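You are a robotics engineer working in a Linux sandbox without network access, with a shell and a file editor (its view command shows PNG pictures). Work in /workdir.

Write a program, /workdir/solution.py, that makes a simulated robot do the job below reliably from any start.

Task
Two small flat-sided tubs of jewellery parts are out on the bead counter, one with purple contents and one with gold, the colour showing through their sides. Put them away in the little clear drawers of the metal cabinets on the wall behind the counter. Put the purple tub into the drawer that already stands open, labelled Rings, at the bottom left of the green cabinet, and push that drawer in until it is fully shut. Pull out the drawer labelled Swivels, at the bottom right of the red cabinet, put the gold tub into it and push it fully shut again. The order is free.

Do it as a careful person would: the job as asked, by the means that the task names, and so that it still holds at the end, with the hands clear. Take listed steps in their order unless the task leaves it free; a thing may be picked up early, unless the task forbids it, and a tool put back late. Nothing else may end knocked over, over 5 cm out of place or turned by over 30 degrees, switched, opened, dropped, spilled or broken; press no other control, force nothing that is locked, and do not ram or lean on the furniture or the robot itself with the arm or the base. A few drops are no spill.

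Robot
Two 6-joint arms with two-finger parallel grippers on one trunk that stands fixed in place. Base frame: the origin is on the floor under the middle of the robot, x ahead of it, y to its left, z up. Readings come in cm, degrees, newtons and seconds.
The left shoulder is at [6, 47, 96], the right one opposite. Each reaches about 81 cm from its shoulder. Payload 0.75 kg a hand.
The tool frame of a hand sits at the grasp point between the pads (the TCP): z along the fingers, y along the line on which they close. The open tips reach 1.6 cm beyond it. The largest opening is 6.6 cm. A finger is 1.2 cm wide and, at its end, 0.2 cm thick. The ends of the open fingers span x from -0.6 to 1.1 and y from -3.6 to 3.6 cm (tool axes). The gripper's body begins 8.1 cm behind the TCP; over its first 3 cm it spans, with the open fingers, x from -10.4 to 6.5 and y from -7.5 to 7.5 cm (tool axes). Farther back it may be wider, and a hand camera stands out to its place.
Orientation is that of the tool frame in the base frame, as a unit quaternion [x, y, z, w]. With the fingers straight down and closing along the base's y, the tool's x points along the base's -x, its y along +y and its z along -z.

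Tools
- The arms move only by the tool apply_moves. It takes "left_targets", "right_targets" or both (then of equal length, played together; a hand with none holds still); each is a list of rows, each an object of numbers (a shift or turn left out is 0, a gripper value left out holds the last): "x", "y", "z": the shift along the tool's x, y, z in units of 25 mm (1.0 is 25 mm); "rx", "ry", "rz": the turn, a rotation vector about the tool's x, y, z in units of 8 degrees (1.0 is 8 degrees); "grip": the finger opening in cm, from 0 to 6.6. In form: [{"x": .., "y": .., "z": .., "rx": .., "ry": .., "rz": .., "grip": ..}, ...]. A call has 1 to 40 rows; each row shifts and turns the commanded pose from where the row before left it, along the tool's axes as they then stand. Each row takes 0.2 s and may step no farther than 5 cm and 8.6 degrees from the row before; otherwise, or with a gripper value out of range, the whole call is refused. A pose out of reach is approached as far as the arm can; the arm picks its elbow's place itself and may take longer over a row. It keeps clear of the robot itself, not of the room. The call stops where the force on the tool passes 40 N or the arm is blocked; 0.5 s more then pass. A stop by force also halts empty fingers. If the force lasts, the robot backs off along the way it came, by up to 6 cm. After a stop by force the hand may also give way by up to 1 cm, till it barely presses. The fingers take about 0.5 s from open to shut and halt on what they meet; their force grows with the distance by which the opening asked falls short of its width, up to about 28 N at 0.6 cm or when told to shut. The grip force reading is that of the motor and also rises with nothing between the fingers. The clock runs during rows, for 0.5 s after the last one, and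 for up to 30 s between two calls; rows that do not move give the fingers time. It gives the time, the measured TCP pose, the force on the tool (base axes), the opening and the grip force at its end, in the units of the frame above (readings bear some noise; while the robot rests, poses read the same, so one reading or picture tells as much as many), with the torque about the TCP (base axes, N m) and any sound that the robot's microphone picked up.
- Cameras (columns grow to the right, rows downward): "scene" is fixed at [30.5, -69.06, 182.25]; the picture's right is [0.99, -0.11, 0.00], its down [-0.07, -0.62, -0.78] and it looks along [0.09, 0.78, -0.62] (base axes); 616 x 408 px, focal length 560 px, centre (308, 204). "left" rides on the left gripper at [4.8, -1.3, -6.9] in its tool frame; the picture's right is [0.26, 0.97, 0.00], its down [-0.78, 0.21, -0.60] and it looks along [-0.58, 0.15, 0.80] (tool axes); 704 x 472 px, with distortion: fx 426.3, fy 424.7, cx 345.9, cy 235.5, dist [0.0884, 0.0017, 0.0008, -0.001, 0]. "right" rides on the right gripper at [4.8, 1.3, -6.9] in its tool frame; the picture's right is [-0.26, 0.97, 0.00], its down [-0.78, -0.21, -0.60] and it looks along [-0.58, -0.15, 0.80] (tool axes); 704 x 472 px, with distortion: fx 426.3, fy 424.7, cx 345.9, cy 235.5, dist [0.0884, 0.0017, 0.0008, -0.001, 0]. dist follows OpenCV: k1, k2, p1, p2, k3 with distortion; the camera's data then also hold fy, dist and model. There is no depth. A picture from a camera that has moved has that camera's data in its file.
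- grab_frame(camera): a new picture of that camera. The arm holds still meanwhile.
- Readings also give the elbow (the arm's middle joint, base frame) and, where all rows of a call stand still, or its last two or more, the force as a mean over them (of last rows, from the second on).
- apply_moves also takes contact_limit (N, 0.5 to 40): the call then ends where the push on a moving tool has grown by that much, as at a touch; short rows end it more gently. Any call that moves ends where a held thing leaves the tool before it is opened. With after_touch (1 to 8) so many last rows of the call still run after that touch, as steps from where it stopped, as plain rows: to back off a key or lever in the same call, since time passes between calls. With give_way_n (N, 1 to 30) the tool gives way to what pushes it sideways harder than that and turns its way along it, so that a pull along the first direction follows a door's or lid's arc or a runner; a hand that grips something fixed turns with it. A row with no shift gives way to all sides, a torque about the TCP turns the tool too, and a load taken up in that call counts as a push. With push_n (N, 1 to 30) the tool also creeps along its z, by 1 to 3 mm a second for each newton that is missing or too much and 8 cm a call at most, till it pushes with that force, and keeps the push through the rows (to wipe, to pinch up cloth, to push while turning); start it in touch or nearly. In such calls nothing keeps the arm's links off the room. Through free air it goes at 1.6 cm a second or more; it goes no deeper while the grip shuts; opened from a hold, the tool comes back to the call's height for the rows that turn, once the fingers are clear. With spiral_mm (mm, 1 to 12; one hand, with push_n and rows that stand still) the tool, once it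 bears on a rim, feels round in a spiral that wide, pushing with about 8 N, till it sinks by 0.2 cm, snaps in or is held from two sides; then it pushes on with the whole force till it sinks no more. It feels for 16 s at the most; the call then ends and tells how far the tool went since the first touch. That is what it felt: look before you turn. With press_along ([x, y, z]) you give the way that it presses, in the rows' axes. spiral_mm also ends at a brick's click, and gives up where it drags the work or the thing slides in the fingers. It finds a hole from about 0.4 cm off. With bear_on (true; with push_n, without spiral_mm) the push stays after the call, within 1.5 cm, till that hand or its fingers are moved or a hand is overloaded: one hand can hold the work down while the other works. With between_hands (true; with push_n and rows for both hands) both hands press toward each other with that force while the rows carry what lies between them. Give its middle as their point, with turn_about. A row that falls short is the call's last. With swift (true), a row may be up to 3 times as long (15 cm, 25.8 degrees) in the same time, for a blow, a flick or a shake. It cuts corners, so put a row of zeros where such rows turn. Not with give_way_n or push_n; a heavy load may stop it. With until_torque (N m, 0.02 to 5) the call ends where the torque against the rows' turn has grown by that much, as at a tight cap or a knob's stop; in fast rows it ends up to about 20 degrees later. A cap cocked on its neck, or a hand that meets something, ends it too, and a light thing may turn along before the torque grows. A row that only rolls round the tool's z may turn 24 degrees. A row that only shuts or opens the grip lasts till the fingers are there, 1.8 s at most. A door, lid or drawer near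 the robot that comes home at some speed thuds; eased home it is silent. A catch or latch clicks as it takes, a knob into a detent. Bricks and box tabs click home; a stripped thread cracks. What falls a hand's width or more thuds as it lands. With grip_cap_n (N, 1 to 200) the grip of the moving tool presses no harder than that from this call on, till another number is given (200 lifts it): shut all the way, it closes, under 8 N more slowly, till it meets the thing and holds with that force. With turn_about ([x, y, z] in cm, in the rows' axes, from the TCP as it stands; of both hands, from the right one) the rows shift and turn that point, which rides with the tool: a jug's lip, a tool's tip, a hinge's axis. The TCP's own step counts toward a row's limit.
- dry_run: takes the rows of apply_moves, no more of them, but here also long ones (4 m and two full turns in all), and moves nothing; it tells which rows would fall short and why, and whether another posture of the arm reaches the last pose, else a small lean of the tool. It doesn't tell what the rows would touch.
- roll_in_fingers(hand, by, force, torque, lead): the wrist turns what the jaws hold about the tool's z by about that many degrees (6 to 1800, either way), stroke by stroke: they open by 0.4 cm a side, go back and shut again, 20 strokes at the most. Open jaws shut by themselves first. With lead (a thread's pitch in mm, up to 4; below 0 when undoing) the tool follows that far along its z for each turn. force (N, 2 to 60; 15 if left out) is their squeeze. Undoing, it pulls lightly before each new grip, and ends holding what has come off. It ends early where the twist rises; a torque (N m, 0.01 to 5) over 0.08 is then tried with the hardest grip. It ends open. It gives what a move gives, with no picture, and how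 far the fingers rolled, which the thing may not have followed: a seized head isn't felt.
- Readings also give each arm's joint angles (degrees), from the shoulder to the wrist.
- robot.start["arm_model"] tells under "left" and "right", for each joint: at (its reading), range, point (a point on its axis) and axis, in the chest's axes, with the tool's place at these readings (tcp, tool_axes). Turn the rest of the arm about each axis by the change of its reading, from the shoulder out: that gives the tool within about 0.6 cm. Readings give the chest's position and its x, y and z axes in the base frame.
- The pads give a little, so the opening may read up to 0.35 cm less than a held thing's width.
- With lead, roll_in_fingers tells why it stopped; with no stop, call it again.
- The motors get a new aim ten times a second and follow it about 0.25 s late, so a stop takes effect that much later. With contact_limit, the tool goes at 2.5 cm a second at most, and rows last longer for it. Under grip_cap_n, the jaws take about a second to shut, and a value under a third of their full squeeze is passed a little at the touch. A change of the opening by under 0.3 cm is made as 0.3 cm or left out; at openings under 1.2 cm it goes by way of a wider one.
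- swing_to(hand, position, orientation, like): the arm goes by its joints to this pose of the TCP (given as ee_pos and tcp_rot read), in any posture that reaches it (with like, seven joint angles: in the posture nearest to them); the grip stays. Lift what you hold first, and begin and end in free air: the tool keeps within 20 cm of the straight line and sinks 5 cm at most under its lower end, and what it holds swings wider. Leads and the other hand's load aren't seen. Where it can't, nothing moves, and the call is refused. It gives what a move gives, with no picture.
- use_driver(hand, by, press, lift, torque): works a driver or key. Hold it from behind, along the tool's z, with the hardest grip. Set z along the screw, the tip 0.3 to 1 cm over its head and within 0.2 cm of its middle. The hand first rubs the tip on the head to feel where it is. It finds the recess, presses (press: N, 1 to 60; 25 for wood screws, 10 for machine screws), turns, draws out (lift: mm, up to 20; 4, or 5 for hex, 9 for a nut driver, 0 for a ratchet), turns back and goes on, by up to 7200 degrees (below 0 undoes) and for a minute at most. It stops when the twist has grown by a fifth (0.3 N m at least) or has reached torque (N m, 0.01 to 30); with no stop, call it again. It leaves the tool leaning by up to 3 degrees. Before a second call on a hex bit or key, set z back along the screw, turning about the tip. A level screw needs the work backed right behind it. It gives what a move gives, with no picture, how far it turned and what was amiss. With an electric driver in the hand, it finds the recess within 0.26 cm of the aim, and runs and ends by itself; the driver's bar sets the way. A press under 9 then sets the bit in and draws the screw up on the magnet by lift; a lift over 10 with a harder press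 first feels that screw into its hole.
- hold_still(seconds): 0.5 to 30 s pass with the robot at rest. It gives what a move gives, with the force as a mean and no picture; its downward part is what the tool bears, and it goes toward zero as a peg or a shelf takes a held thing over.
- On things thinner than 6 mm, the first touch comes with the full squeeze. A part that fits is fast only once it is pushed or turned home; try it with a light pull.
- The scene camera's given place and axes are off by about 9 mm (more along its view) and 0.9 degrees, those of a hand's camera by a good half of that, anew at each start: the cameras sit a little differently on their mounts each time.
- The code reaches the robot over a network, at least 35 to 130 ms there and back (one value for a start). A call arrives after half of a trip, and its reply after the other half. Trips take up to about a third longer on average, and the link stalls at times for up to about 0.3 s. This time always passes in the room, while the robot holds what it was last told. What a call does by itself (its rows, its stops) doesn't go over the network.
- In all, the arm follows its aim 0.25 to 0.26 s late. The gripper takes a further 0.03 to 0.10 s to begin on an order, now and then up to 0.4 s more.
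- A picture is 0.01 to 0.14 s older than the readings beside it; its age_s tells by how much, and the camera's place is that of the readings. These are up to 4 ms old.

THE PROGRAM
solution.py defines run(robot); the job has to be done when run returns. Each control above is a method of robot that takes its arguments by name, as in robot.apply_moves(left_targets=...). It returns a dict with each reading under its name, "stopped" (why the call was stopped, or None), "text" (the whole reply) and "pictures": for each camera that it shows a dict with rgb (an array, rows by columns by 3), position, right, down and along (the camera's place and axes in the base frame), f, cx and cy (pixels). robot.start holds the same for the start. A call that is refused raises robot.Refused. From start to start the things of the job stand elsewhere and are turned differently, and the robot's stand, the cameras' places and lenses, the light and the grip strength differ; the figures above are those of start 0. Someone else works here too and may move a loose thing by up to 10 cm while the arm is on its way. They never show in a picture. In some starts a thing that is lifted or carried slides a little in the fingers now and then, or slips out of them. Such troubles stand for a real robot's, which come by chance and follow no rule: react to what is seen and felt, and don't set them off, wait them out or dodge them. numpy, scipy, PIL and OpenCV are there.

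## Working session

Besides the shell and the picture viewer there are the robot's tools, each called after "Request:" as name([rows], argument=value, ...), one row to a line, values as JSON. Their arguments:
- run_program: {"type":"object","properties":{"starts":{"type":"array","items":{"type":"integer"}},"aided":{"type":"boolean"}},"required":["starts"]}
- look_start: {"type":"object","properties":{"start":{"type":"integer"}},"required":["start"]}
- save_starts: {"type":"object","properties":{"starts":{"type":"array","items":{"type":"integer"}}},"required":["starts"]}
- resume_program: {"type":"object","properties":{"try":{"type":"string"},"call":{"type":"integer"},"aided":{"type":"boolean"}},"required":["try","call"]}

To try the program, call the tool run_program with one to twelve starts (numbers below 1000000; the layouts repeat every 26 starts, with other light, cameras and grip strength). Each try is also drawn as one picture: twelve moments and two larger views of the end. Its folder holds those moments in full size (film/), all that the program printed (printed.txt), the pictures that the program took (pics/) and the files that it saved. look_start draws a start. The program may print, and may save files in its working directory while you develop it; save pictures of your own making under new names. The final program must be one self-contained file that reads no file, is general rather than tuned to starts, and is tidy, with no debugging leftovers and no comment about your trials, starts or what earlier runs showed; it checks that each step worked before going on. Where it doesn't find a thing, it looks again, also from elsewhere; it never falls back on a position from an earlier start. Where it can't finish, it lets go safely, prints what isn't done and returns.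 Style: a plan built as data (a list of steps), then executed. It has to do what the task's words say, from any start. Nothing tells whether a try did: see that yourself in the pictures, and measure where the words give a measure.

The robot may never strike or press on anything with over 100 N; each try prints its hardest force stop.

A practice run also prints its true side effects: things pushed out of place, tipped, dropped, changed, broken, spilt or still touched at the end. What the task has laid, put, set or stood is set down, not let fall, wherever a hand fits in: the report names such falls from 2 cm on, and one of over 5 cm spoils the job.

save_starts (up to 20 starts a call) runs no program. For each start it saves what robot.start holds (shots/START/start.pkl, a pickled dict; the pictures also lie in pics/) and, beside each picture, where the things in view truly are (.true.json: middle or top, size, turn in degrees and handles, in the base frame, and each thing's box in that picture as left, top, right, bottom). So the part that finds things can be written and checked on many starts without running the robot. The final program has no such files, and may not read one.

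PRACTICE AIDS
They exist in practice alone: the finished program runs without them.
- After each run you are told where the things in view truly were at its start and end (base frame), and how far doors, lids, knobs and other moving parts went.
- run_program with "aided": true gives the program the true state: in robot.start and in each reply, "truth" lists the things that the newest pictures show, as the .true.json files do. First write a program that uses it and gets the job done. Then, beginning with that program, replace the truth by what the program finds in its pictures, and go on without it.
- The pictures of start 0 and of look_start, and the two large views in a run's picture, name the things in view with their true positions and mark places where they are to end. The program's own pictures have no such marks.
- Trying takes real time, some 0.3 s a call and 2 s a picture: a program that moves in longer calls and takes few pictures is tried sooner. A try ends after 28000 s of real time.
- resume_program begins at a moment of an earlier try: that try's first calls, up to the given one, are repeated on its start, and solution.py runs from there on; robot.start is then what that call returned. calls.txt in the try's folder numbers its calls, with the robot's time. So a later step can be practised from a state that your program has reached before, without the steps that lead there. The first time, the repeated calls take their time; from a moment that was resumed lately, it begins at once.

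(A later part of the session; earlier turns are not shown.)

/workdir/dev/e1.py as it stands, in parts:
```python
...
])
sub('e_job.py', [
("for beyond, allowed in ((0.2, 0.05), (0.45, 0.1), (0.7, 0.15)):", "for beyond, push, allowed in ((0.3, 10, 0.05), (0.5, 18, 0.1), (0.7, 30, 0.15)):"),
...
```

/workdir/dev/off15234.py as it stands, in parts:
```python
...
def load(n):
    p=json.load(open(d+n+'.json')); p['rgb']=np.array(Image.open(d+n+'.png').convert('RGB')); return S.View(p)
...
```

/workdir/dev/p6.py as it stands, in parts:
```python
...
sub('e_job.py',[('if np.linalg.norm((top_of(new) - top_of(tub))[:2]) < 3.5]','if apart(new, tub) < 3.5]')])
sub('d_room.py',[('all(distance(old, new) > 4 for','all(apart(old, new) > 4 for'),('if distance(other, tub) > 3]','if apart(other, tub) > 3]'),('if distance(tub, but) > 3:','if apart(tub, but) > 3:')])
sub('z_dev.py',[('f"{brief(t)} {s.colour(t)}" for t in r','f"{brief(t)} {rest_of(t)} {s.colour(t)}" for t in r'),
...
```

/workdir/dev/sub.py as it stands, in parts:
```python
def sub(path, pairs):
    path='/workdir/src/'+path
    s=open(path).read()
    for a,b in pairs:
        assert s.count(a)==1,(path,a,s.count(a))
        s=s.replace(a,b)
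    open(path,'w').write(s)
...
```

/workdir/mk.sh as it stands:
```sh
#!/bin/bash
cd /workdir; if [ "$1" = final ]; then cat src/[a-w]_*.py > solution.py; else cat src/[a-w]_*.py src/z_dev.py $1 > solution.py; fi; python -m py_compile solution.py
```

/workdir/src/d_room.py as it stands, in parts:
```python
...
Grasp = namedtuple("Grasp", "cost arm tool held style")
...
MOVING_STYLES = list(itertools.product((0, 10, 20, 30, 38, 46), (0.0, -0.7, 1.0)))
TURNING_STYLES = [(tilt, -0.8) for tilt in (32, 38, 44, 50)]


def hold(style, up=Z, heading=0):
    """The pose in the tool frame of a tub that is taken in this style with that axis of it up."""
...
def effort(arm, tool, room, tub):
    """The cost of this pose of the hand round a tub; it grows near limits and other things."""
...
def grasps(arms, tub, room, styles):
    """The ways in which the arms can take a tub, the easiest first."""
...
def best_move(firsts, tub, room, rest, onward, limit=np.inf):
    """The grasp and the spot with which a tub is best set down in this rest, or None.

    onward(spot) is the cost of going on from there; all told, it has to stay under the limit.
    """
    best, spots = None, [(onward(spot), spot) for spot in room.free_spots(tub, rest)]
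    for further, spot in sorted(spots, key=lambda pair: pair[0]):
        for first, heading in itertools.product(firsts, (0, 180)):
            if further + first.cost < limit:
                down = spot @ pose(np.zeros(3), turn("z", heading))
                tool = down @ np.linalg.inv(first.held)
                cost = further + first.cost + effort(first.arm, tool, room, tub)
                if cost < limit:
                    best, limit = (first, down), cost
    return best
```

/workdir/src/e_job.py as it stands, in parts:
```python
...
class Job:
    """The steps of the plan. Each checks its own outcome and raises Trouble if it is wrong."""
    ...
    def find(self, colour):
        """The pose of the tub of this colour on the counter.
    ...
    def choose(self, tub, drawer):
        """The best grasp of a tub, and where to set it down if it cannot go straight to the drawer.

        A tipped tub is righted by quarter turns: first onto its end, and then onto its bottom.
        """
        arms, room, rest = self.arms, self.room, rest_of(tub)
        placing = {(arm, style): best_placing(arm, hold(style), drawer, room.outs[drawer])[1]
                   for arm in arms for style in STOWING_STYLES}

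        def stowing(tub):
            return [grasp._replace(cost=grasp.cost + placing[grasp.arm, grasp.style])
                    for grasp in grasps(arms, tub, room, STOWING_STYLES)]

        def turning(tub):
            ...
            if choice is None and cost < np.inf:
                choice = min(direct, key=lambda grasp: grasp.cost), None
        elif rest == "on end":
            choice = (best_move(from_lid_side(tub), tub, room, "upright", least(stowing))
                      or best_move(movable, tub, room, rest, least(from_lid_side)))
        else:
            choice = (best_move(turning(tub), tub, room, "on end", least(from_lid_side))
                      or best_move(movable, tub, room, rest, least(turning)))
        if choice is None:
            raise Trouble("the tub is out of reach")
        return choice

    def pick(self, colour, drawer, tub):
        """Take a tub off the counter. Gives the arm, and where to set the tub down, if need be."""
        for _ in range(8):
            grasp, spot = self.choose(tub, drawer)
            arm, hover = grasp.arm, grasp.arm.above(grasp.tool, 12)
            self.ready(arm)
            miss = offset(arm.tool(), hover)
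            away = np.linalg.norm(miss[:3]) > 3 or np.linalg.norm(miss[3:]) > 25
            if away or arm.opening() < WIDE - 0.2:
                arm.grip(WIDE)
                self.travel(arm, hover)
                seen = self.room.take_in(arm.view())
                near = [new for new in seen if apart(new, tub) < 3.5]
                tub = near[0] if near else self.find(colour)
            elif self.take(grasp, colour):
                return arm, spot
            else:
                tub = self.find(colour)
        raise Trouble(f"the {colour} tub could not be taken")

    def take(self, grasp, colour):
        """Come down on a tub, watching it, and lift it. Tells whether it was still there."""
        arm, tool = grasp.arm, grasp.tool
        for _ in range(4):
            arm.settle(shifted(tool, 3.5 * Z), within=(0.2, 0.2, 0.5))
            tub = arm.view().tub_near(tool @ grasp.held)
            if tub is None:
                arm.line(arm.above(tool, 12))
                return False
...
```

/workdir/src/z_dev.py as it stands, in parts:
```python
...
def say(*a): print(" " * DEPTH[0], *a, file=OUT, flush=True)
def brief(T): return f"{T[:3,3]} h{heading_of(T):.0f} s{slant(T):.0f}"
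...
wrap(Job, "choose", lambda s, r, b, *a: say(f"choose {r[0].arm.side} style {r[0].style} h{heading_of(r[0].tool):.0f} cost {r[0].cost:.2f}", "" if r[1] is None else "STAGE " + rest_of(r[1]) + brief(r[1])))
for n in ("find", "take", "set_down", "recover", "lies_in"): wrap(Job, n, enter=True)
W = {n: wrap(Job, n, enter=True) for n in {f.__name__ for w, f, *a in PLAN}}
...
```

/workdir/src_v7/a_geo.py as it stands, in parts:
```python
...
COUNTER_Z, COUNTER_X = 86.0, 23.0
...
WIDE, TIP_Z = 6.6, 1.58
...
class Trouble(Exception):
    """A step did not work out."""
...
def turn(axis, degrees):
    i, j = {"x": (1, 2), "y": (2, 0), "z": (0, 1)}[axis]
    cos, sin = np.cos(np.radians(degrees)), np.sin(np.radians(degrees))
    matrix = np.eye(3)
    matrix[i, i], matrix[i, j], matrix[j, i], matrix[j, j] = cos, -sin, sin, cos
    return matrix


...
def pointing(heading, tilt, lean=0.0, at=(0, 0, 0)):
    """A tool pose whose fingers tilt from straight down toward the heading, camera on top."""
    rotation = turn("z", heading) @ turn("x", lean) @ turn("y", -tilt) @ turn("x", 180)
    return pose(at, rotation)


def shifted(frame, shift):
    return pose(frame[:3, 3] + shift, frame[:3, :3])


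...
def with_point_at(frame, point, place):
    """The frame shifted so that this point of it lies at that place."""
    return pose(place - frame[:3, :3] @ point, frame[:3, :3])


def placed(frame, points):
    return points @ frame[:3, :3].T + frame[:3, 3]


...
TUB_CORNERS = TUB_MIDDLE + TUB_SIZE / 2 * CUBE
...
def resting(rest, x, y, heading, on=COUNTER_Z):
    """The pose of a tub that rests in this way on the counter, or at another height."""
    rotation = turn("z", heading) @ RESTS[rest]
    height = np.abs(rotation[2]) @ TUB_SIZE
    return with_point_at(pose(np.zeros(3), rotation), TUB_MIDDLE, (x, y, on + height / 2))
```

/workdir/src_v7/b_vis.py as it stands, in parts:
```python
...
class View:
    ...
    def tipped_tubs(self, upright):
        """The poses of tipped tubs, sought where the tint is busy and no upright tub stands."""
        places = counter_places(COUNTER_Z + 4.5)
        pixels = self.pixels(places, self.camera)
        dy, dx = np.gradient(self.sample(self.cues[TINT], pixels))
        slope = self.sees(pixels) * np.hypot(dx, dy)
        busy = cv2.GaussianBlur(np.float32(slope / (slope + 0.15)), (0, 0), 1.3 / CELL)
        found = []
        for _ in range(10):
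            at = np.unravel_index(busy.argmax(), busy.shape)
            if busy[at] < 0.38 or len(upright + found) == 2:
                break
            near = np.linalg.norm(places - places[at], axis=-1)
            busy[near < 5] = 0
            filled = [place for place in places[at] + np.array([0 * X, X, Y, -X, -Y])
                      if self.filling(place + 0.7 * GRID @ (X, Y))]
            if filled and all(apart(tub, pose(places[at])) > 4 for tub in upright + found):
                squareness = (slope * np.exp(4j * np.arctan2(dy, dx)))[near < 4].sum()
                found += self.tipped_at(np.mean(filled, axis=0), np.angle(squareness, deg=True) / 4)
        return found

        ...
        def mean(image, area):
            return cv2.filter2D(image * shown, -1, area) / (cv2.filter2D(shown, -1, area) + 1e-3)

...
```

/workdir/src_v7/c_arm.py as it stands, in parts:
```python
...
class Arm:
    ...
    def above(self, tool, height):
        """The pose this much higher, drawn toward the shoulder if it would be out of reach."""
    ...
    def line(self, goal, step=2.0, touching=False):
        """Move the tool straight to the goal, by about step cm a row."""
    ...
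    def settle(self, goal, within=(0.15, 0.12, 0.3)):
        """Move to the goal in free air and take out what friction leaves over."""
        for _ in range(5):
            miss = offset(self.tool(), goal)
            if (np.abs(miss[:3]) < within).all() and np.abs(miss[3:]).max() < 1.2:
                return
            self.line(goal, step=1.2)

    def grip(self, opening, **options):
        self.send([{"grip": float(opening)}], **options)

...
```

View /workdir/runs/058_start520016/film/11_198s.png

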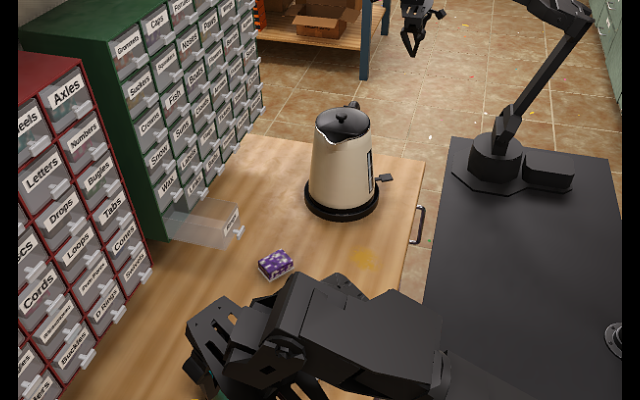

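```bash
cd /workdir/dev; python - <<'E'
from sub import *
sub('d_room.py', [('''TURNING_STYLES = [(tilt, -0.8) for tilt in (32, 38, 44, 50)]
''', '''TURNING_STYLES = [(tilt, -0.8) for tilt in (32, 38, 44, 50)]
# The point under the fingers that draws a far tub nearer by its top edge, and how far it draws.
HOOK_POINT, STROKE = np.array([-0.8, 0, -0.6]), 9.0
'''),
('''                if cost < limit:
                    best, limit = (first, down), cost
    return best
''', '''                if cost < limit:
                    best, limit = (first, down), cost
    return best


def best_hook(arms, tub, room):
    """The best way to hook behind a tub, as a grasp that holds nothing, and where that ends."""
    corners = placed(tub, TUB_CORNERS)
    middle, best, limit = corners.mean(axis=0), None, np.inf
    for arm, tilt, skew in itertools.product(arms, (30, 38, 46), range(-30, 31, 10)):
        x, y, _ = middle - arm.shoulder - arm.error[6:]
        heading = np.degrees(np.arctan2(y, x)) + skew
        ahead = turn("z", heading) @ X
        edge = middle + (np.ptp(corners @ ahead) / 2 + 0.5) * ahead + np.ptp(corners @ Z) / 2 * Z
        tool = with_point_at(pointing(heading, tilt), HOOK_POINT, edge)
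        way = np.linspace(0 * ahead, -STROKE * ahead, 4)
        if (middle + way[-1])[0] > COUNTER_X + 6:
            cost = 0.01 * abs(skew) + sum(effort(arm, shifted(tool, at), room, tub) for at in way)
            if cost < limit:
                best, limit = (Grasp(cost, arm, tool, None, None), shifted(tool, way[-1])), cost
    return best
''')])
sub('e_job.py', [('''        if choice is None:
            raise Trouble("the tub is out of reach")
''', '''        choice = choice or best_hook(arms, tub, room)
        if choice is None:
            raise Trouble("the tub is out of reach")
'''),
('''        A tipped tub is righted by quarter turns: first onto its end, and then onto its bottom.
''', '''        A tipped tub is righted by quarter turns: first onto its end, and then onto its bottom.
        One that no hand can grasp where it lies is hooked and drawn nearer.
'''),
('''        for _ in range(8):
            grasp, spot = self.choose(tub, drawer)''', '''        for _ in range(10):
            grasp, spot = self.choose(tub, drawer)'''),
('''            elif self.take(grasp, colour):
''', '''            elif grasp.held is None:
                self.draw_nearer(arm, grasp.tool, spot)
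                tub = self.find(colour)
            elif self.take(grasp, colour):
'''),
('''    def take(self, grasp, colour):''', '''    def draw_nearer(self, arm, behind, end):
        """Lower the half-closed fingers behind a tub and draw it along the counter."""
        arm.grip(3)
        arm.settle(shifted(behind, 3.5 * Z), within=(0.4, 0.4, 0.5))
        arm.line(shifted(behind, 0.6 * Z), step=0.8)
        arm.settle(behind, within=(0.5, 0.5, 0.25))
        arm.line(end, step=0.8, touching=True)
        arm.line(shifted(end, 4 * Z), step=1.0)
        arm.grip(WIDE)
        arm.line(arm.above(end, 12))

    def take(self, grasp, colour):''')])
E
cd ..; sed -i 's/for n in ("find", "take", /for n in ("find", "draw_nearer", "take", /' src/z_dev.py; ./mk.sh; awk 'length>100' src/[a-w]_*.py; sed -n 14,24p runs/058_start520016/calls.txt | tr '\n' ';'
```

```text
14 38.6 s apply_moves;15 40.9 s apply_moves;16 42.1 s apply_moves;17 44.0 s apply_moves;18 44.8 s apply_moves;19 47.9 s apply_moves;20 48.0 s grab_frame;21 51.0 s apply_moves;22 51.2 s grab_frame;23 54.2 s apply_moves;24 54.3 s grab_frame;
```

Request:
resume_program(try="058_start520016", call=89)

```text
start 520016: the program ran to its end; ended at 535 s after 178 calls; force stops 0; side effects: none; picture: runs/059_start520016/film.png
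truly, at the start (base frame, cm): rings tub middle [26.7, 6.8, 87.4], turned -48.0 degrees; rings compartment top [59.6, 7.2, 98.8], turned -90.0 degrees; rings drawer middle [61.4, 7.2, 100.4], slid to 11.5 (shut 0.0, open 11.5); swivels drawer middle [72.9, 21.2, 100.4], slid to 0.0 (shut 0.0, open 11.5); swivels tub middle [35.4, 22.9, 87.4], turned 86.0 degrees; kettle lid middle [41.1, -23.5, 107.5], turned to -0.0 degrees (shut 0.0, open 82.0); kettle middle [41.0, -26.3, 97.4], turned -90.0 degrees; kettle base middle [41.0, -23.2, 87.1], turned -90.0 degrees; portion cup middle [48.2, 30.0, 89.3], turned 0.0 degrees; seals tub middle [70.1, -33.8, 113.5], turned -87.0 degrees; coins tub middle [70.1, -33.8, 106.9], turned -92.0 degrees; portion cup middle [48.2, 39.0, 89.3], turned 0.0 degrees; fins tub middle [70.1, -33.8, 126.7], turned -92.0 degrees; bugles tub middle [70.1, 21.2, 120.1], turned -92.0 degrees; numbers tub middle [70.1, 21.2, 126.7], turned -87.0 degrees; drops tub middle [70.1, 29.4, 120.1], turned -92.0 degrees
truly, at the end (base frame, cm): rings tub middle [70.4, 7.4, 100.3], turned -84.0 degrees; rings drawer middle [72.9, 7.2, 100.4], slid to -0.0 (shut 0.0, open 11.5); swivels drawer middle [72.9, 21.2, 100.4], slid to -0.0 (shut 0.0, open 11.5); swivels tub middle [71.6, 21.0, 100.3], turned 87.0 degrees; swivels compartment top [71.1, 21.2, 98.8], turned -90.0 degrees; kettle lid middle [41.1, -23.5, 107.5], turned to -0.0 degrees (shut 0.0, open 82.0); kettle middle [41.0, -26.3, 97.4], turned -90.0 degrees; kettle switch middle [31.3, -28.7, 89.8], turned to 0.0 degrees (shut 0.0, open 14.0); portion cup middle [48.2, 39.0, 89.3], turned 0.0 degrees; sequin spoon middle [48.2, 49.0, 86.7], turned 0.0 degrees; cords tub middle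 [70.1, 37.6, 113.5], turned -94.0 degrees; portion cup middle [48.2, 30.0, 89.3], turned 0.0 degrees; fins tub middle [70.1, -33.8, 126.7], turned -92.0 degrees; sequin bowl middle [50.2, 63.0, 88.8], turned 0.0 degrees; chains drawer middle [72.9, 45.8, 113.6], slid to -0.0 (shut 0.0, open 11.5); seals tub middle [70.1, -33.8, 113.5], turned -87.0 degrees
truly, parts that move: rings drawer slides from 0 (shut) to 115 (open) mm: 115 at the start, -0 to 115 on the way, -0 at the end; swivels drawer slides from 0 (shut) to 115 (open) mm: 0 at the start, 0 to 115 on the way, -0 at the end; kettle lid turns from 0 (shut) to 82 (open) degrees: -0 at the start, -0 to -0 on the way, -0 at the end; snow drawer slides from 0 (shut) to 115 (open) mm: -0 at the start, -0 to -0 on the way, -0 at the end; wax drawer slides from 0 (shut) to 115 (open) mm: 0 at the start, 0 to 0 on the way, 0 at the end; crowns drawer slides from 0 (shut) to 115 (open) mm: 0 at the start, 0 to 0 on the way, 0 at the end; suns drawer slides from 0 (shut) to 115 (open) mm: 0 at the start, 0 to 0 on the way, 0 at the end; labels drawer slides from 0 (shut) to 115 (open) mm: 0 at the start, 0 to 0 on the way, 0 at the end
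Both tubs are put away and both drawers are shut.
```

```bash
cd /workdir; grep -E "choose|> draw|touch|! |STOP|TRUE rings tub|DRAWN|> take|> set|> shut" runs/059_start520016/dev.txt | cut -c1-150 | head -42
```

```text
  choose right style None h20 cost 8.55 STAGE on end[45.2  -5.06 88.99] h20 s134
  choose right style None h30 cost 8.31 STAGE on end[45.28 -5.5  89.03] h30 s134
  choose right style None h29 cost 7.74 STAGE on end[45.71 -6.46 89.08] h29 s134
  > draw_nearer right
   touch miss [-0.33 -0.09  0.87  0.79 -0.1   0.38] F [11.8, 16.6, -0.7] tip [47.04 -5.84 87.11]
  choose left style (32, -0.8) h-126 cost 2.05 STAGE on end[33.85  3.34 89.15] h-150 s90
  choose left style (32, -0.8) h-127 cost 1.12 STAGE on end[36.15  0.66 89.15] h147 s90
  > take purple
   DRAWN [40.91 -8.25 89.77] h53 s180 -> None strain 0.19 0.01s
  > set_down left
   touch miss [-0.1   0.17 -0.91 -0.13  0.68  0.33] F [-2.6, 1.9, 11.8] tip [35.1  -0.13 91.63] tub [36.29  0.49 89.59] h-170 s89 low 86.40
  choose left style (38, -0.8) h-150 cost 0.09 STAGE upright[30.   -4.   88.65] h-150 s0
  choose left style (50, -0.8) h-148 cost 0.02 STAGE upright[35.   -4.   88.65] h30 s0
  > take purple
   DRAWN [36.08  0.98 92.95] h123 s90 -> None strain 0.00 0.01s
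  > set_down left
   touch miss [-0.02  0.15 -0.77  0.84  0.41  0.14] F [-0.8, -2.2, 5.2] tip [33.32 -5.2  88.38] tub [34.85 -4.34 89.18] h28 s2 low 86.41
  choose left style (5, 1.0) h-150 cost 2.13 
  choose left style (5, 1.0) h-150 cost 2.10 
  > take purple
   DRAWN [34.72 -4.35 92.64] h30 s0 -> [3. 0. 0.] strain 0.00 0.02s
  touch miss [-0.16  0.04 -0.26  0.63  0.65 -0.04] F [21.6, -23.1, 5.8] tip [ 59.53  -0.05 103.62] tub [ 57.69  -0.08 102.98] h-179 s49 low 98.83
 > shut Rings
  touch miss [ 0.31  0.04  0.21 -0.06 -0.57 -0.02] F [-29.0, 22.6, -1.6] tip [ 65.36   0.   101.83]
  touch miss [ 0.04  0.05 -0.16 -0.13 -0.16  0.15] F [17.4, -11.3, -0.9] tip [53.34 13.95 99.61]
  choose left style (5, 1.0) h-4 cost 2.74 
  choose left style (5, 1.0) h-4 cost 2.06 
  > take gold
   DRAWN [35.64 15.85 92.68] h-4 s0 -> None strain 0.00 0.01s
  touch miss [-0.11  0.1  -0.1  -0.14  0.44  0.56] F [5.8, -5.8, 11.0] tip [ 59.58  13.89 103.41] tub [ 57.71  13.89 102.8 ] h-1 s45 low 98.69
 > shut Swivels
  touch miss [ 0.23  0.01  0.11 -0.09 -0.29 -0.31] F [-29.0, 14.6, -1.3] tip [ 65.31  14.   102.  ]
```

```bash
cd /workdir; cat src/[a-w]_*.py > dev/cur_final.py; cat > dev/cover.py <<'E'
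import pickle, glob, sys, numpy as np, itertools, multiprocessing as mp
sys.path.insert(0,'/workdir/dev')
import cur_final as S
start=pickle.load(open(sorted(glob.glob('/workdir/shots/*/start.pkl'))[0],'rb'))
class R: start=start
def one(a):
    x,y,seed=a; rng=np.random.default_rng(seed)
    job=S.Job(R); yr=rng.choice([-22.8,-12.8,-2.8,2.2,7.2,12.2,17.2])
    for arm in job.arms: arm.error[7]=-yr
    job.room.spare[:]=20
    drawer='Rings' if seed%2 else 'Swivels'
    job.room.outs={'Rings':11.5*(drawer=='Rings'),'Swivels':11.5*(drawer=='Swivels')}
    tub=S.resting('upright',x,y,rng.uniform(0,360)); job.room.tubs=[tub]
    ok=bool(S.grasps(job.arms,tub,job.room,S.MOVING_STYLES))
    return x,y,'G' if ok else 'h' if S.best_hook(job.arms,tub,job.room) else '.'
xs,ys=(26,34,42,46,49,52,55,58),(-18,-12,-6,0,7,14,22,30)
jobs=[(x,y,i*6+k) for i,(x,y) in enumerate(itertools.product(xs,ys)) for k in range(6)]
with mp.Pool(8) as p: res=p.map(one,jobs)
print('x\\y',*[f'{y:^6}' for y in ys])
for x in xs: print(x,' ',*[''.join(sorted(r[2] for r in res if r[:2]==(x,y))) for y in ys])
E
python dev/cover.py
cat > dev/x_hook.py <<'E'

_choose, HOOKED = Job.choose, set()
def choose(self, tub, drawer):
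    if drawer not in HOOKED:
        hook = best_hook(self.arms, tub, self.room)
        say("HOOK", brief(tub), None if hook is None else f"{hook[0].arm.side} {brief(hook[0].tool)} cost {hook[0].cost:.1f}")
        if hook is not None:
            self.pending = drawer
            return hook
    return _choose(self, tub, drawer)
Job.choose = choose
_draw = Job.draw_nearer
def draw(self, *a):
    HOOKED.add(self.pending); return _draw(self, *a)
Job.draw_nearer = draw
E
./mk.sh dev/x_hook.py
```

```text
x\y  -18    -12     -6     0      7      14     22     30  
26   GGGGGG GGGGGG GGGGGG GGGGGG GGGGGG GGGGGG GGGGGG GGGGGG
34   GGGGGG GGGGGG GGGGGG GGGGGG GGGGGG GGGGGG GGGGGG GGGGGG
42   ..GGGG GGGGGG GGGGGG GGGGGG GGGGGG GGGGGG GGGGGG GGGGGG
46   .GGGGG GGGGGh GGGGGG GGGGGG GGGGGG GGGGGG GGGGGG GGGGGG
49   ....GG GGGGGh GGGGGh GGGGGG GGGGGG GGGGGh GGGGGG GGGGGG
52   .Ghhhh ..GGGh ..GGGG GGGGGh GGGGGG ..GGGG GGGGGG GGGGGG
55   ...GGG ..Ghhh ...GGh .GGGGh ...GGG ..GGGh .GGGGh GGGGGG
58   .....G ...GGG ...GGG ...GGh ....GG ...GGG ...GGG GGGGGh
```

Request:
run_program(starts=[23,24,0])

```text
start 23: the program ran to its end; ended at 364 s after 186 calls; force stops 2, the hardest at 40 N; side effects: none; picture: runs/060_start23/film.png
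truly, at the start (base frame, cm): rings tub middle [38.8, -0.6, 87.4], turned -8.0 degrees; rings compartment top [59.6, 2.2, 98.8], turned -90.0 degrees; rings drawer middle [61.4, 2.2, 100.4], slid to 11.5 (shut 0.0, open 11.5); swivels drawer middle [72.9, 16.2, 100.4], slid to 0.0 (shut 0.0, open 11.5); swivels tub middle [38.4, 8.1, 87.4], turned -93.0 degrees; kettle lid middle [41.1, -28.5, 107.5], turned to -0.0 degrees (shut 0.0, open 82.0); kettle middle [41.0, -31.3, 97.4], turned -90.0 degrees; kettle switch middle [31.3, -33.7, 89.8], turned to 0.0 degrees (shut 0.0, open 14.0); portion cup middle [44.1, 34.0, 89.3], turned 0.0 degrees; sequin spoon middle [44.1, 44.0, 86.7], turned 0.0 degrees; sequin bowl middle [46.1, 58.0, 88.8], turned 0.0 degrees; kettle base middle [41.0, -28.2, 87.1], turned -90.0 degrees; spare jar cap middle [38.0, 76.0, 94.1], turned -90.0 degrees; portion cup middle [44.1, 25.0, 89.3], turned 0.0 degrees; spare jar middle [38.0, 76.0, 90.2], turned -90.0 degrees; chains tub middle [70.1, 40.8, 113.5], turned -92.0 degrees
truly, at the end (base frame, cm): rings tub middle [71.7, 2.0, 100.3], turned -96.0 degrees; rings drawer middle [72.9, 2.2, 100.4], slid to -0.0 (shut 0.0, open 11.5); swivels drawer middle [72.9, 16.2, 100.4], slid to -0.0 (shut 0.0, open 11.5); swivels tub middle [70.3, 16.0, 100.3], turned -85.0 degrees; kettle lid middle [41.1, -28.5, 107.5], turned to -0.0 degrees (shut 0.0, open 82.0); kettle middle [41.0, -31.3, 97.4], turned -90.0 degrees; kettle switch middle [31.3, -33.7, 89.8], turned to 0.0 degrees (shut 0.0, open 14.0); portion cup middle [44.1, 34.0, 89.3], turned 0.0 degrees; chains tub middle [70.1, 40.8, 113.5], turned -92.0 degrees; seals tub middle [70.1, -38.8, 113.5], turned -87.0 degrees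; kettle base middle [41.0, -28.2, 87.1], turned -90.0 degrees; portion cup middle [44.1, 25.0, 89.3], turned 0.0 degrees; nibs tub middle [70.1, 32.6, 126.7], turned -88.0 degrees; tubes drawer middle [72.9, 40.8, 120.2], slid to -0.0 (shut 0.0, open 11.5); cords tub middle [70.1, 32.6, 113.5], turned -94.0 degrees; coins tub middle [70.1, -38.8, 106.9], turned -92.0 degrees
truly, parts that move: rings drawer slides from 0 (shut) to 115 (open) mm: 115 at the start, -0 to 115 on the way, -0 at the end; swivels drawer slides from 0 (shut) to 115 (open) mm: 0 at the start, 0 to 115 on the way, -0 at the end; kettle lid turns from 0 (shut) to 82 (open) degrees: -0 at the start, -0 to -0 on the way, -0 at the end; kettle switch turns from 0 (shut) to 14 (open) degrees: 0 at the start, 0 to 0 on the way, 0 at the end; snow drawer slides from 0 (shut) to 115 (open) mm: -0 at the start, -0 to -0 on the way, -0 at the end; wax drawer slides from 0 (shut) to 115 (open) mm: 0 at the start, 0 to 0 on the way, 0 at the end; crowns drawer slides from 0 (shut) to 115 (open) mm: 0 at the start, 0 to 0 on the way, 0 at the end; suns drawer slides from 0 (shut) to 115 (open) mm: 0 at the start, 0 to 0 on the way, 0 at the end
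Trying to put the purple tub into the Rings drawer: the left arm stopped in row 1 (left hand): the force on the tool passed its limit at 40 N (the readings are from after the stop); the commanded pose is now the measured one.
Both tubs are put away and both drawers are shut.

start 24: the program ran to its end; ended at 284 s after 145 calls; force stops 1, the hardest at 40 N; side effects: none; picture: runs/060_start24/film.png
truly, at the start (base frame, cm): rings tub middle [36.6, -18.8, 87.4], turned -92.0 degrees; rings compartment top [59.6, -12.8, 98.8], turned -90.0 degrees; rings drawer middle [61.4, -12.8, 100.4], slid to 11.5 (shut 0.0, open 11.5); swivels drawer middle [72.9, 1.2, 100.4], slid to 0.0 (shut 0.0, open 11.5); swivels tub middle [39.1, -10.9, 87.4], turned 178.0 degrees; kettle lid middle [41.1, -43.5, 107.5], turned to -0.0 degrees (shut 0.0, open 82.0); kettle middle [41.0, -46.3, 97.4], turned -90.0 degrees; kettle switch middle [31.3, -48.7, 89.8], turned to 0.0 degrees (shut 0.0, open 14.0); spare jar cap middle [38.0, 61.0, 94.1], turned -90.0 degrees; sequin bowl middle [42.4, 43.0, 88.8], turned 0.0 degrees; spare jar middle [38.0, 61.0, 90.2], turned -90.0 degrees; kettle base middle [41.0, -43.2, 87.1], turned -90.0 degrees; glass gravel jar cap middle [38.0, 73.0, 94.1], turned -90.0 degrees; sequin spoon middle [40.4, 29.0, 86.7], turned 0.0 degrees; glass gravel jar middle [38.0, 73.0, 90.2], turned -90.0 degrees; frames tub middle [70.1, -45.6, 113.5], turned -94.0 degrees
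truly, at the end (base frame, cm): rings tub middle [70.6, -13.1, 100.3], turned 93.0 degrees; rings drawer middle [72.9, -12.8, 100.4], slid to -0.0 (shut 0.0, open 11.5); swivels drawer middle [72.9, 1.2, 100.4], slid to -0.0 (shut 0.0, open 11.5); swivels tub middle [71.5, 0.8, 100.3], turned 80.0 degrees; kettle lid middle [41.1, -43.5, 107.5], turned to -0.0 degrees (shut 0.0, open 82.0); kettle middle [41.0, -46.3, 97.4], turned -90.0 degrees; kettle switch middle [31.3, -48.7, 89.8], turned to 0.0 degrees (shut 0.0, open 14.0); sequin bowl middle [42.4, 43.0, 88.8], turned 0.0 degrees; kettle base middle [41.0, -43.2, 87.1], turned -90.0 degrees; berries tub middle [70.1, -45.6, 120.1], turned -87.0 degrees; wings tub middle [70.1, -45.6, 126.7], turned -92.0 degrees; frames tub middle [70.1, -45.6, 113.5], turned -94.0 degrees; fins tub middle [70.1, -53.8, 126.7], turned -92.0 degrees; flowers tub middle [70.1, -37.4, 120.1], turned -90.0 degrees; seals tub middle [70.1, -53.8, 113.5], turned -87.0 degrees; paws tub middle [70.1, -37.4, 126.7], turned -91.0 degrees
truly, parts that move: rings drawer slides from 0 (shut) to 115 (open) mm: 115 at the start, -0 to 115 on the way, -0 at the end; swivels drawer slides from 0 (shut) to 115 (open) mm: 0 at the start, 0 to 114.4 on the way, -0 at the end; kettle lid turns from 0 (shut) to 82 (open) degrees: -0 at the start, -0 to -0 on the way, -0 at the end; kettle switch turns from 0 (shut) to 14 (open) degrees: 0 at the start, 0 to 0 on the way, 0 at the end; snow drawer slides from 0 (shut) to 115 (open) mm: -0 at the start, -0 to -0 on the way, -0 at the end; wax drawer slides from 0 (shut) to 115 (open) mm: 0 at the start, 0 to 0 on the way, 0 at the end; crowns drawer slides from 0 (shut) to 115 (open) mm: 0 at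 the start, 0 to 0 on the way, 0 at the end; suns drawer slides from 0 (shut) to 115 (open) mm: 0 at the start, 0 to 0 on the way, 0 at the end
Trying to put the purple tub into the Rings drawer: the right arm stopped in row 2 (right hand): the force on the tool passed its limit at 40 N (the readings are from after the stop); the commanded pose is now the measured one.
Both tubs are put away and both drawers are shut.

start 0: the program ran to its end; ended at 212 s after 113 calls; force stops 0; side effects: none; picture: runs/060_start0/film.png
truly, at the start (base frame, cm): rings tub middle [39.1, 5.9, 87.4], turned 98.0 degrees; rings compartment top [59.6, 12.2, 98.8], turned -90.0 degrees; rings drawer middle [61.4, 12.2, 100.4], slid to 11.5 (shut 0.0, open 11.5); swivels drawer middle [72.9, 26.2, 100.4], slid to 0.0 (shut 0.0, open 11.5); swivels tub middle [31.3, 21.9, 87.4], turned -159.0 degrees; kettle lid middle [41.1, -18.5, 107.5], turned to -0.0 degrees (shut 0.0, open 82.0); kettle middle [41.0, -21.3, 97.4], turned -90.0 degrees; portion cup middle [36.0, 37.8, 89.3], turned 0.0 degrees; portion cup middle [36.0, 46.8, 89.3], turned 0.0 degrees; numbers tub middle [70.1, 26.2, 126.7], turned -87.0 degrees; kettle base middle [41.0, -18.2, 87.1], turned -90.0 degrees; axles tub middle [70.1, 26.2, 133.3], turned -91.0 degrees; seals tub middle [70.1, -28.8, 113.5], turned -87.0 degrees; drops drawer middle [72.9, 34.4, 120.2], slid to 0.0 (shut 0.0, open 11.5); bugles drawer middle [72.9, 26.2, 120.2], slid to -0.0 (shut 0.0, open 11.5); letters drawer middle [72.9, 34.4, 126.8], slid to 0.0 (shut 0.0, open 11.5)
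truly, at the end (base frame, cm): rings tub middle [70.4, 12.2, 100.3], turned -90.0 degrees; rings drawer middle [72.9, 12.2, 100.4], slid to -0.0 (shut 0.0, open 11.5); swivels drawer middle [72.9, 26.2, 100.4], slid to -0.0 (shut 0.0, open 11.5); swivels tub middle [71.1, 26.0, 100.3], turned 89.0 degrees; swivels compartment top [71.1, 26.2, 98.8], turned -90.0 degrees; kettle lid middle [41.1, -18.5, 107.5], turned to -0.0 degrees (shut 0.0, open 82.0); portion cup middle [36.0, 46.8, 89.3], turned 0.0 degrees; portion cup middle [36.0, 37.8, 89.3], turned 0.0 degrees; kettle middle [41.0, -21.3, 97.4], turned -90.0 degrees; sequin spoon middle [36.0, 56.8, 86.7], turned 0.0 degrees; tubes drawer middle [72.9, 50.8, 120.2], slid to -0.0 (shut 0.0, open 11.5); discs drawer middle [72.9, 42.6, 120.2], slid to 0.0 (shut 0.0, open 11.5); staples drawer middle [72.9, 50.8, 126.8], slid to 0.0 (shut 0.0, open 11.5); nibs drawer middle [72.9, 42.6, 126.8], slid to 0.0 (shut 0.0, open 11.5); sequin bowl middle [38.0, 70.8, 88.8], turned 0.0 degrees; chains drawer middle [72.9, 50.8, 113.6], slid to -0.0 (shut 0.0, open 11.5)
truly, parts that move: rings drawer slides from 0 (shut) to 115 (open) mm: 115 at the start, -0 to 115 on the way, -0 at the end; swivels drawer slides from 0 (shut) to 115 (open) mm: 0 at the start, 0 to 115 on the way, -0 at the end; kettle lid turns from 0 (shut) to 82 (open) degrees: -0 at the start, -0 to -0 on the way, -0 at the end; drops drawer slides from 0 (shut) to 115 (open) mm: 0 at the start, 0 to 0 on the way, 0 at the end; bugles drawer slides from 0 (shut) to 115 (open) mm: -0 at the start, -0 to -0 on the way, -0 at the end; letters drawer slides from 0 (shut) to 115 (open) mm: 0 at the start, 0 to 0 on the way, 0 at the end; snow drawer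 slides from 0 (shut) to 115 (open) mm: -0 at the start, -0 to -0 on the way, -0 at the end; wax drawer slides from 0 (shut) to 115 (open) mm: 0 at the start, 0 to 0 on the way, 0 at the end
Both tubs are put away and both drawers are shut.
```

```bash
cd /workdir; for s in 23 24 0; do echo "== $s"; awk '/> draw_nearer/{print p; f=7} /HOOK/{p=$0} f&&/draw_nearer|settle|touch|STOP|grip|TRUE.*tub|!  /{print; f--}' runs/060_start$s/dev.txt | sed 's/the force on the tool passed.*measured on//' | cut -c1-140 | head -22; done
```

```text
== 23
  HOOK [39.2  -3.29 88.67] h82 s0 left [39.66 -8.35 88.55] h-85 s150 cost 0.4
  > draw_nearer left
   grip 3 -> 3.0 0.1N moved [ 0.03  0.01 -0.05]
   settle miss [ 0.32 -0.12 -0.03 -0.6  -0.61  0.48]
   touch miss [ 0.03  0.34  0.16 -0.27 -0.19 -0.05] F [12.6, -14.0, -2.2] tip [38.88 -0.51 87.01]
   STOP stopped in row 1 (left hand): the force on the tool passed its limit at 40 N (the readings are from after the stop); the commanded p
   !  the left arm stopped in row 1 (left hand): e
  !  the left arm stopped in row 1 (left hand): e
  HOOK [37.32 10.9  88.43] h4 s0 right [40.58 15.12 88.59] h52 s134 cost 0.5
  > draw_nearer right
   grip 3 -> 3.0 0.1N moved [0.04 0.12 0.19]
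   touch miss [ 0.08  0.45  0.52  0.35  0.16 -0.86] F [7.6, 17.6, 3.4] tip [35.68  8.45 86.97]
   grip 0 -> 4.58 33.5N moved [-0.06 -0.03 -0.12]
  settle miss [-0.09  0.05  0.26 -0.16  0.06  0.36]
  settle miss [ 0.06 -0.09  0.48 -0.66 -0.15  0.45]
  touch miss [-0.17 -0.04 -0.12 -0.04  0.14 -0.41] F [-4.4, 2.5, 3.8] tip [ 60.1   14.05 103.26] tub [ 57.97  14.   102.77] h0 s40 low 98.71
== 24
  HOOK [36.11 -6.3  88.48] h-0 s0 right [38.32 -1.84 88.36] h64 s150 cost 1.7
  > draw_nearer right
   grip 3 -> 3.0 0.0N moved [ 0.01 -0.02  0.04]
   STOP stopped in row 2 (right hand): the force on the tool passed its limit at 40 N (the readings are from after the stop); the commanded 
   !  the right arm stopped in row 2 (right hand): e
  !  the right arm stopped in row 2 (right hand): e
   grip 0 -> 4.6 32.0N moved [-0.02 -0.   -0.07]
  settle miss [ 0.1   0.02  0.27  0.69 -0.2  -0.4 ]
  HOOK [38.06  3.02 88.57] h86 s0 left [42.04 -0.42 88.73] h-41 s134 cost 0.4
  > draw_nearer left
   grip 3 -> 3.0 0.0N moved [-0.15 -0.14 -0.04]
   touch miss [-0.07  0.01  0.93 -0.58 -0.43  0.5 ] F [5.9, -15.8, 0.9] tip [36.15  4.73 86.69]
   settle miss [-0.04  0.07 -0.35 -0.1   0.18 -0.14]
   grip 0 -> 4.58 31.3N moved [-0.02  0.   -0.04]
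  touch miss [-0.09  0.03 -0.42  0.63  0.37 -0.04] F [5.7, -7.6, 5.5] tip [ 59.96  13.82 104.03] tub [ 58.1   14.13 103.34] h-7 s50 low 99.0
  grip 5.2 -> 5.2 0.0N moved [-0.02 -0.09 -0.03]
== 0
  HOOK [39.22 -6.46 88.75] h7 s0 left [43.86 -9.27 88.63] h-31 s150 cost 0.3
  > draw_nearer left
   grip 3 -> 3.0 0.0N moved [ 0.07 -0.03  0.03]
   settle miss [-0.13 -0.09 -0.29  0.16  0.47  0.21]
   touch miss [-0.08 -0.02  0.3  -0.28 -0.45 -0.42] F [9.7, -14.9, -2.9] tip [36.91 -4.98 86.96]
   grip 0 -> 4.59 27.9N moved [ 0.06 -0.03 -0.08]
  settle miss [-0.2  -0.06  0.27 -0.51 -0.2  -0.01]
  touch miss [ 0.12 -0.   -0.07  0.22 -0.08 -0.11] F [21.6, -21.5, 4.9] tip [ 59.34   0.   103.63] tub [ 57.49  -0.01 102.79] h-179 s44 low 
```

```bash
cd /workdir; ls; wc -l src/*.py; cat mk.sh; cat dev/x_hook.py
```

```text
__pycache__
dev
mk.sh
pics
runs
shots
solution.py
src
src_v1
src_v2
src_v3
src_v4
src_v5
src_v6
src_v7
start0
tab.py
  157 src/a_geo.py
  520 src/b_vis.py
  240 src/c_arm.py
  291 src/d_room.py
  493 src/e_job.py
   87 src/z_dev.py
 1788 total
#!/bin/bash
cd /workdir; if [ "$1" = final ]; then cat src/[a-w]_*.py > solution.py; else cat src/[a-w]_*.py src/z_dev.py $1 > solution.py; fi; python -m py_compile solution.py

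_choose, HOOKED = Job.choose, set()
def choose(self, tub, drawer):
    if drawer not in HOOKED:
        hook = best_hook(self.arms, tub, self.room)
        say("HOOK", brief(tub), None if hook is None else f"{hook[0].arm.side} {brief(hook[0].tool)} cost {hook[0].cost:.1f}")
        if hook is not None:
            self.pending = drawer
            return hook
    return _choose(self, tub, drawer)
Job.choose = choose
_draw = Job.draw_nearer
def draw(self, *a):
    HOOKED.add(self.pending); return _draw(self, *a)
Job.draw_nearer = draw
```

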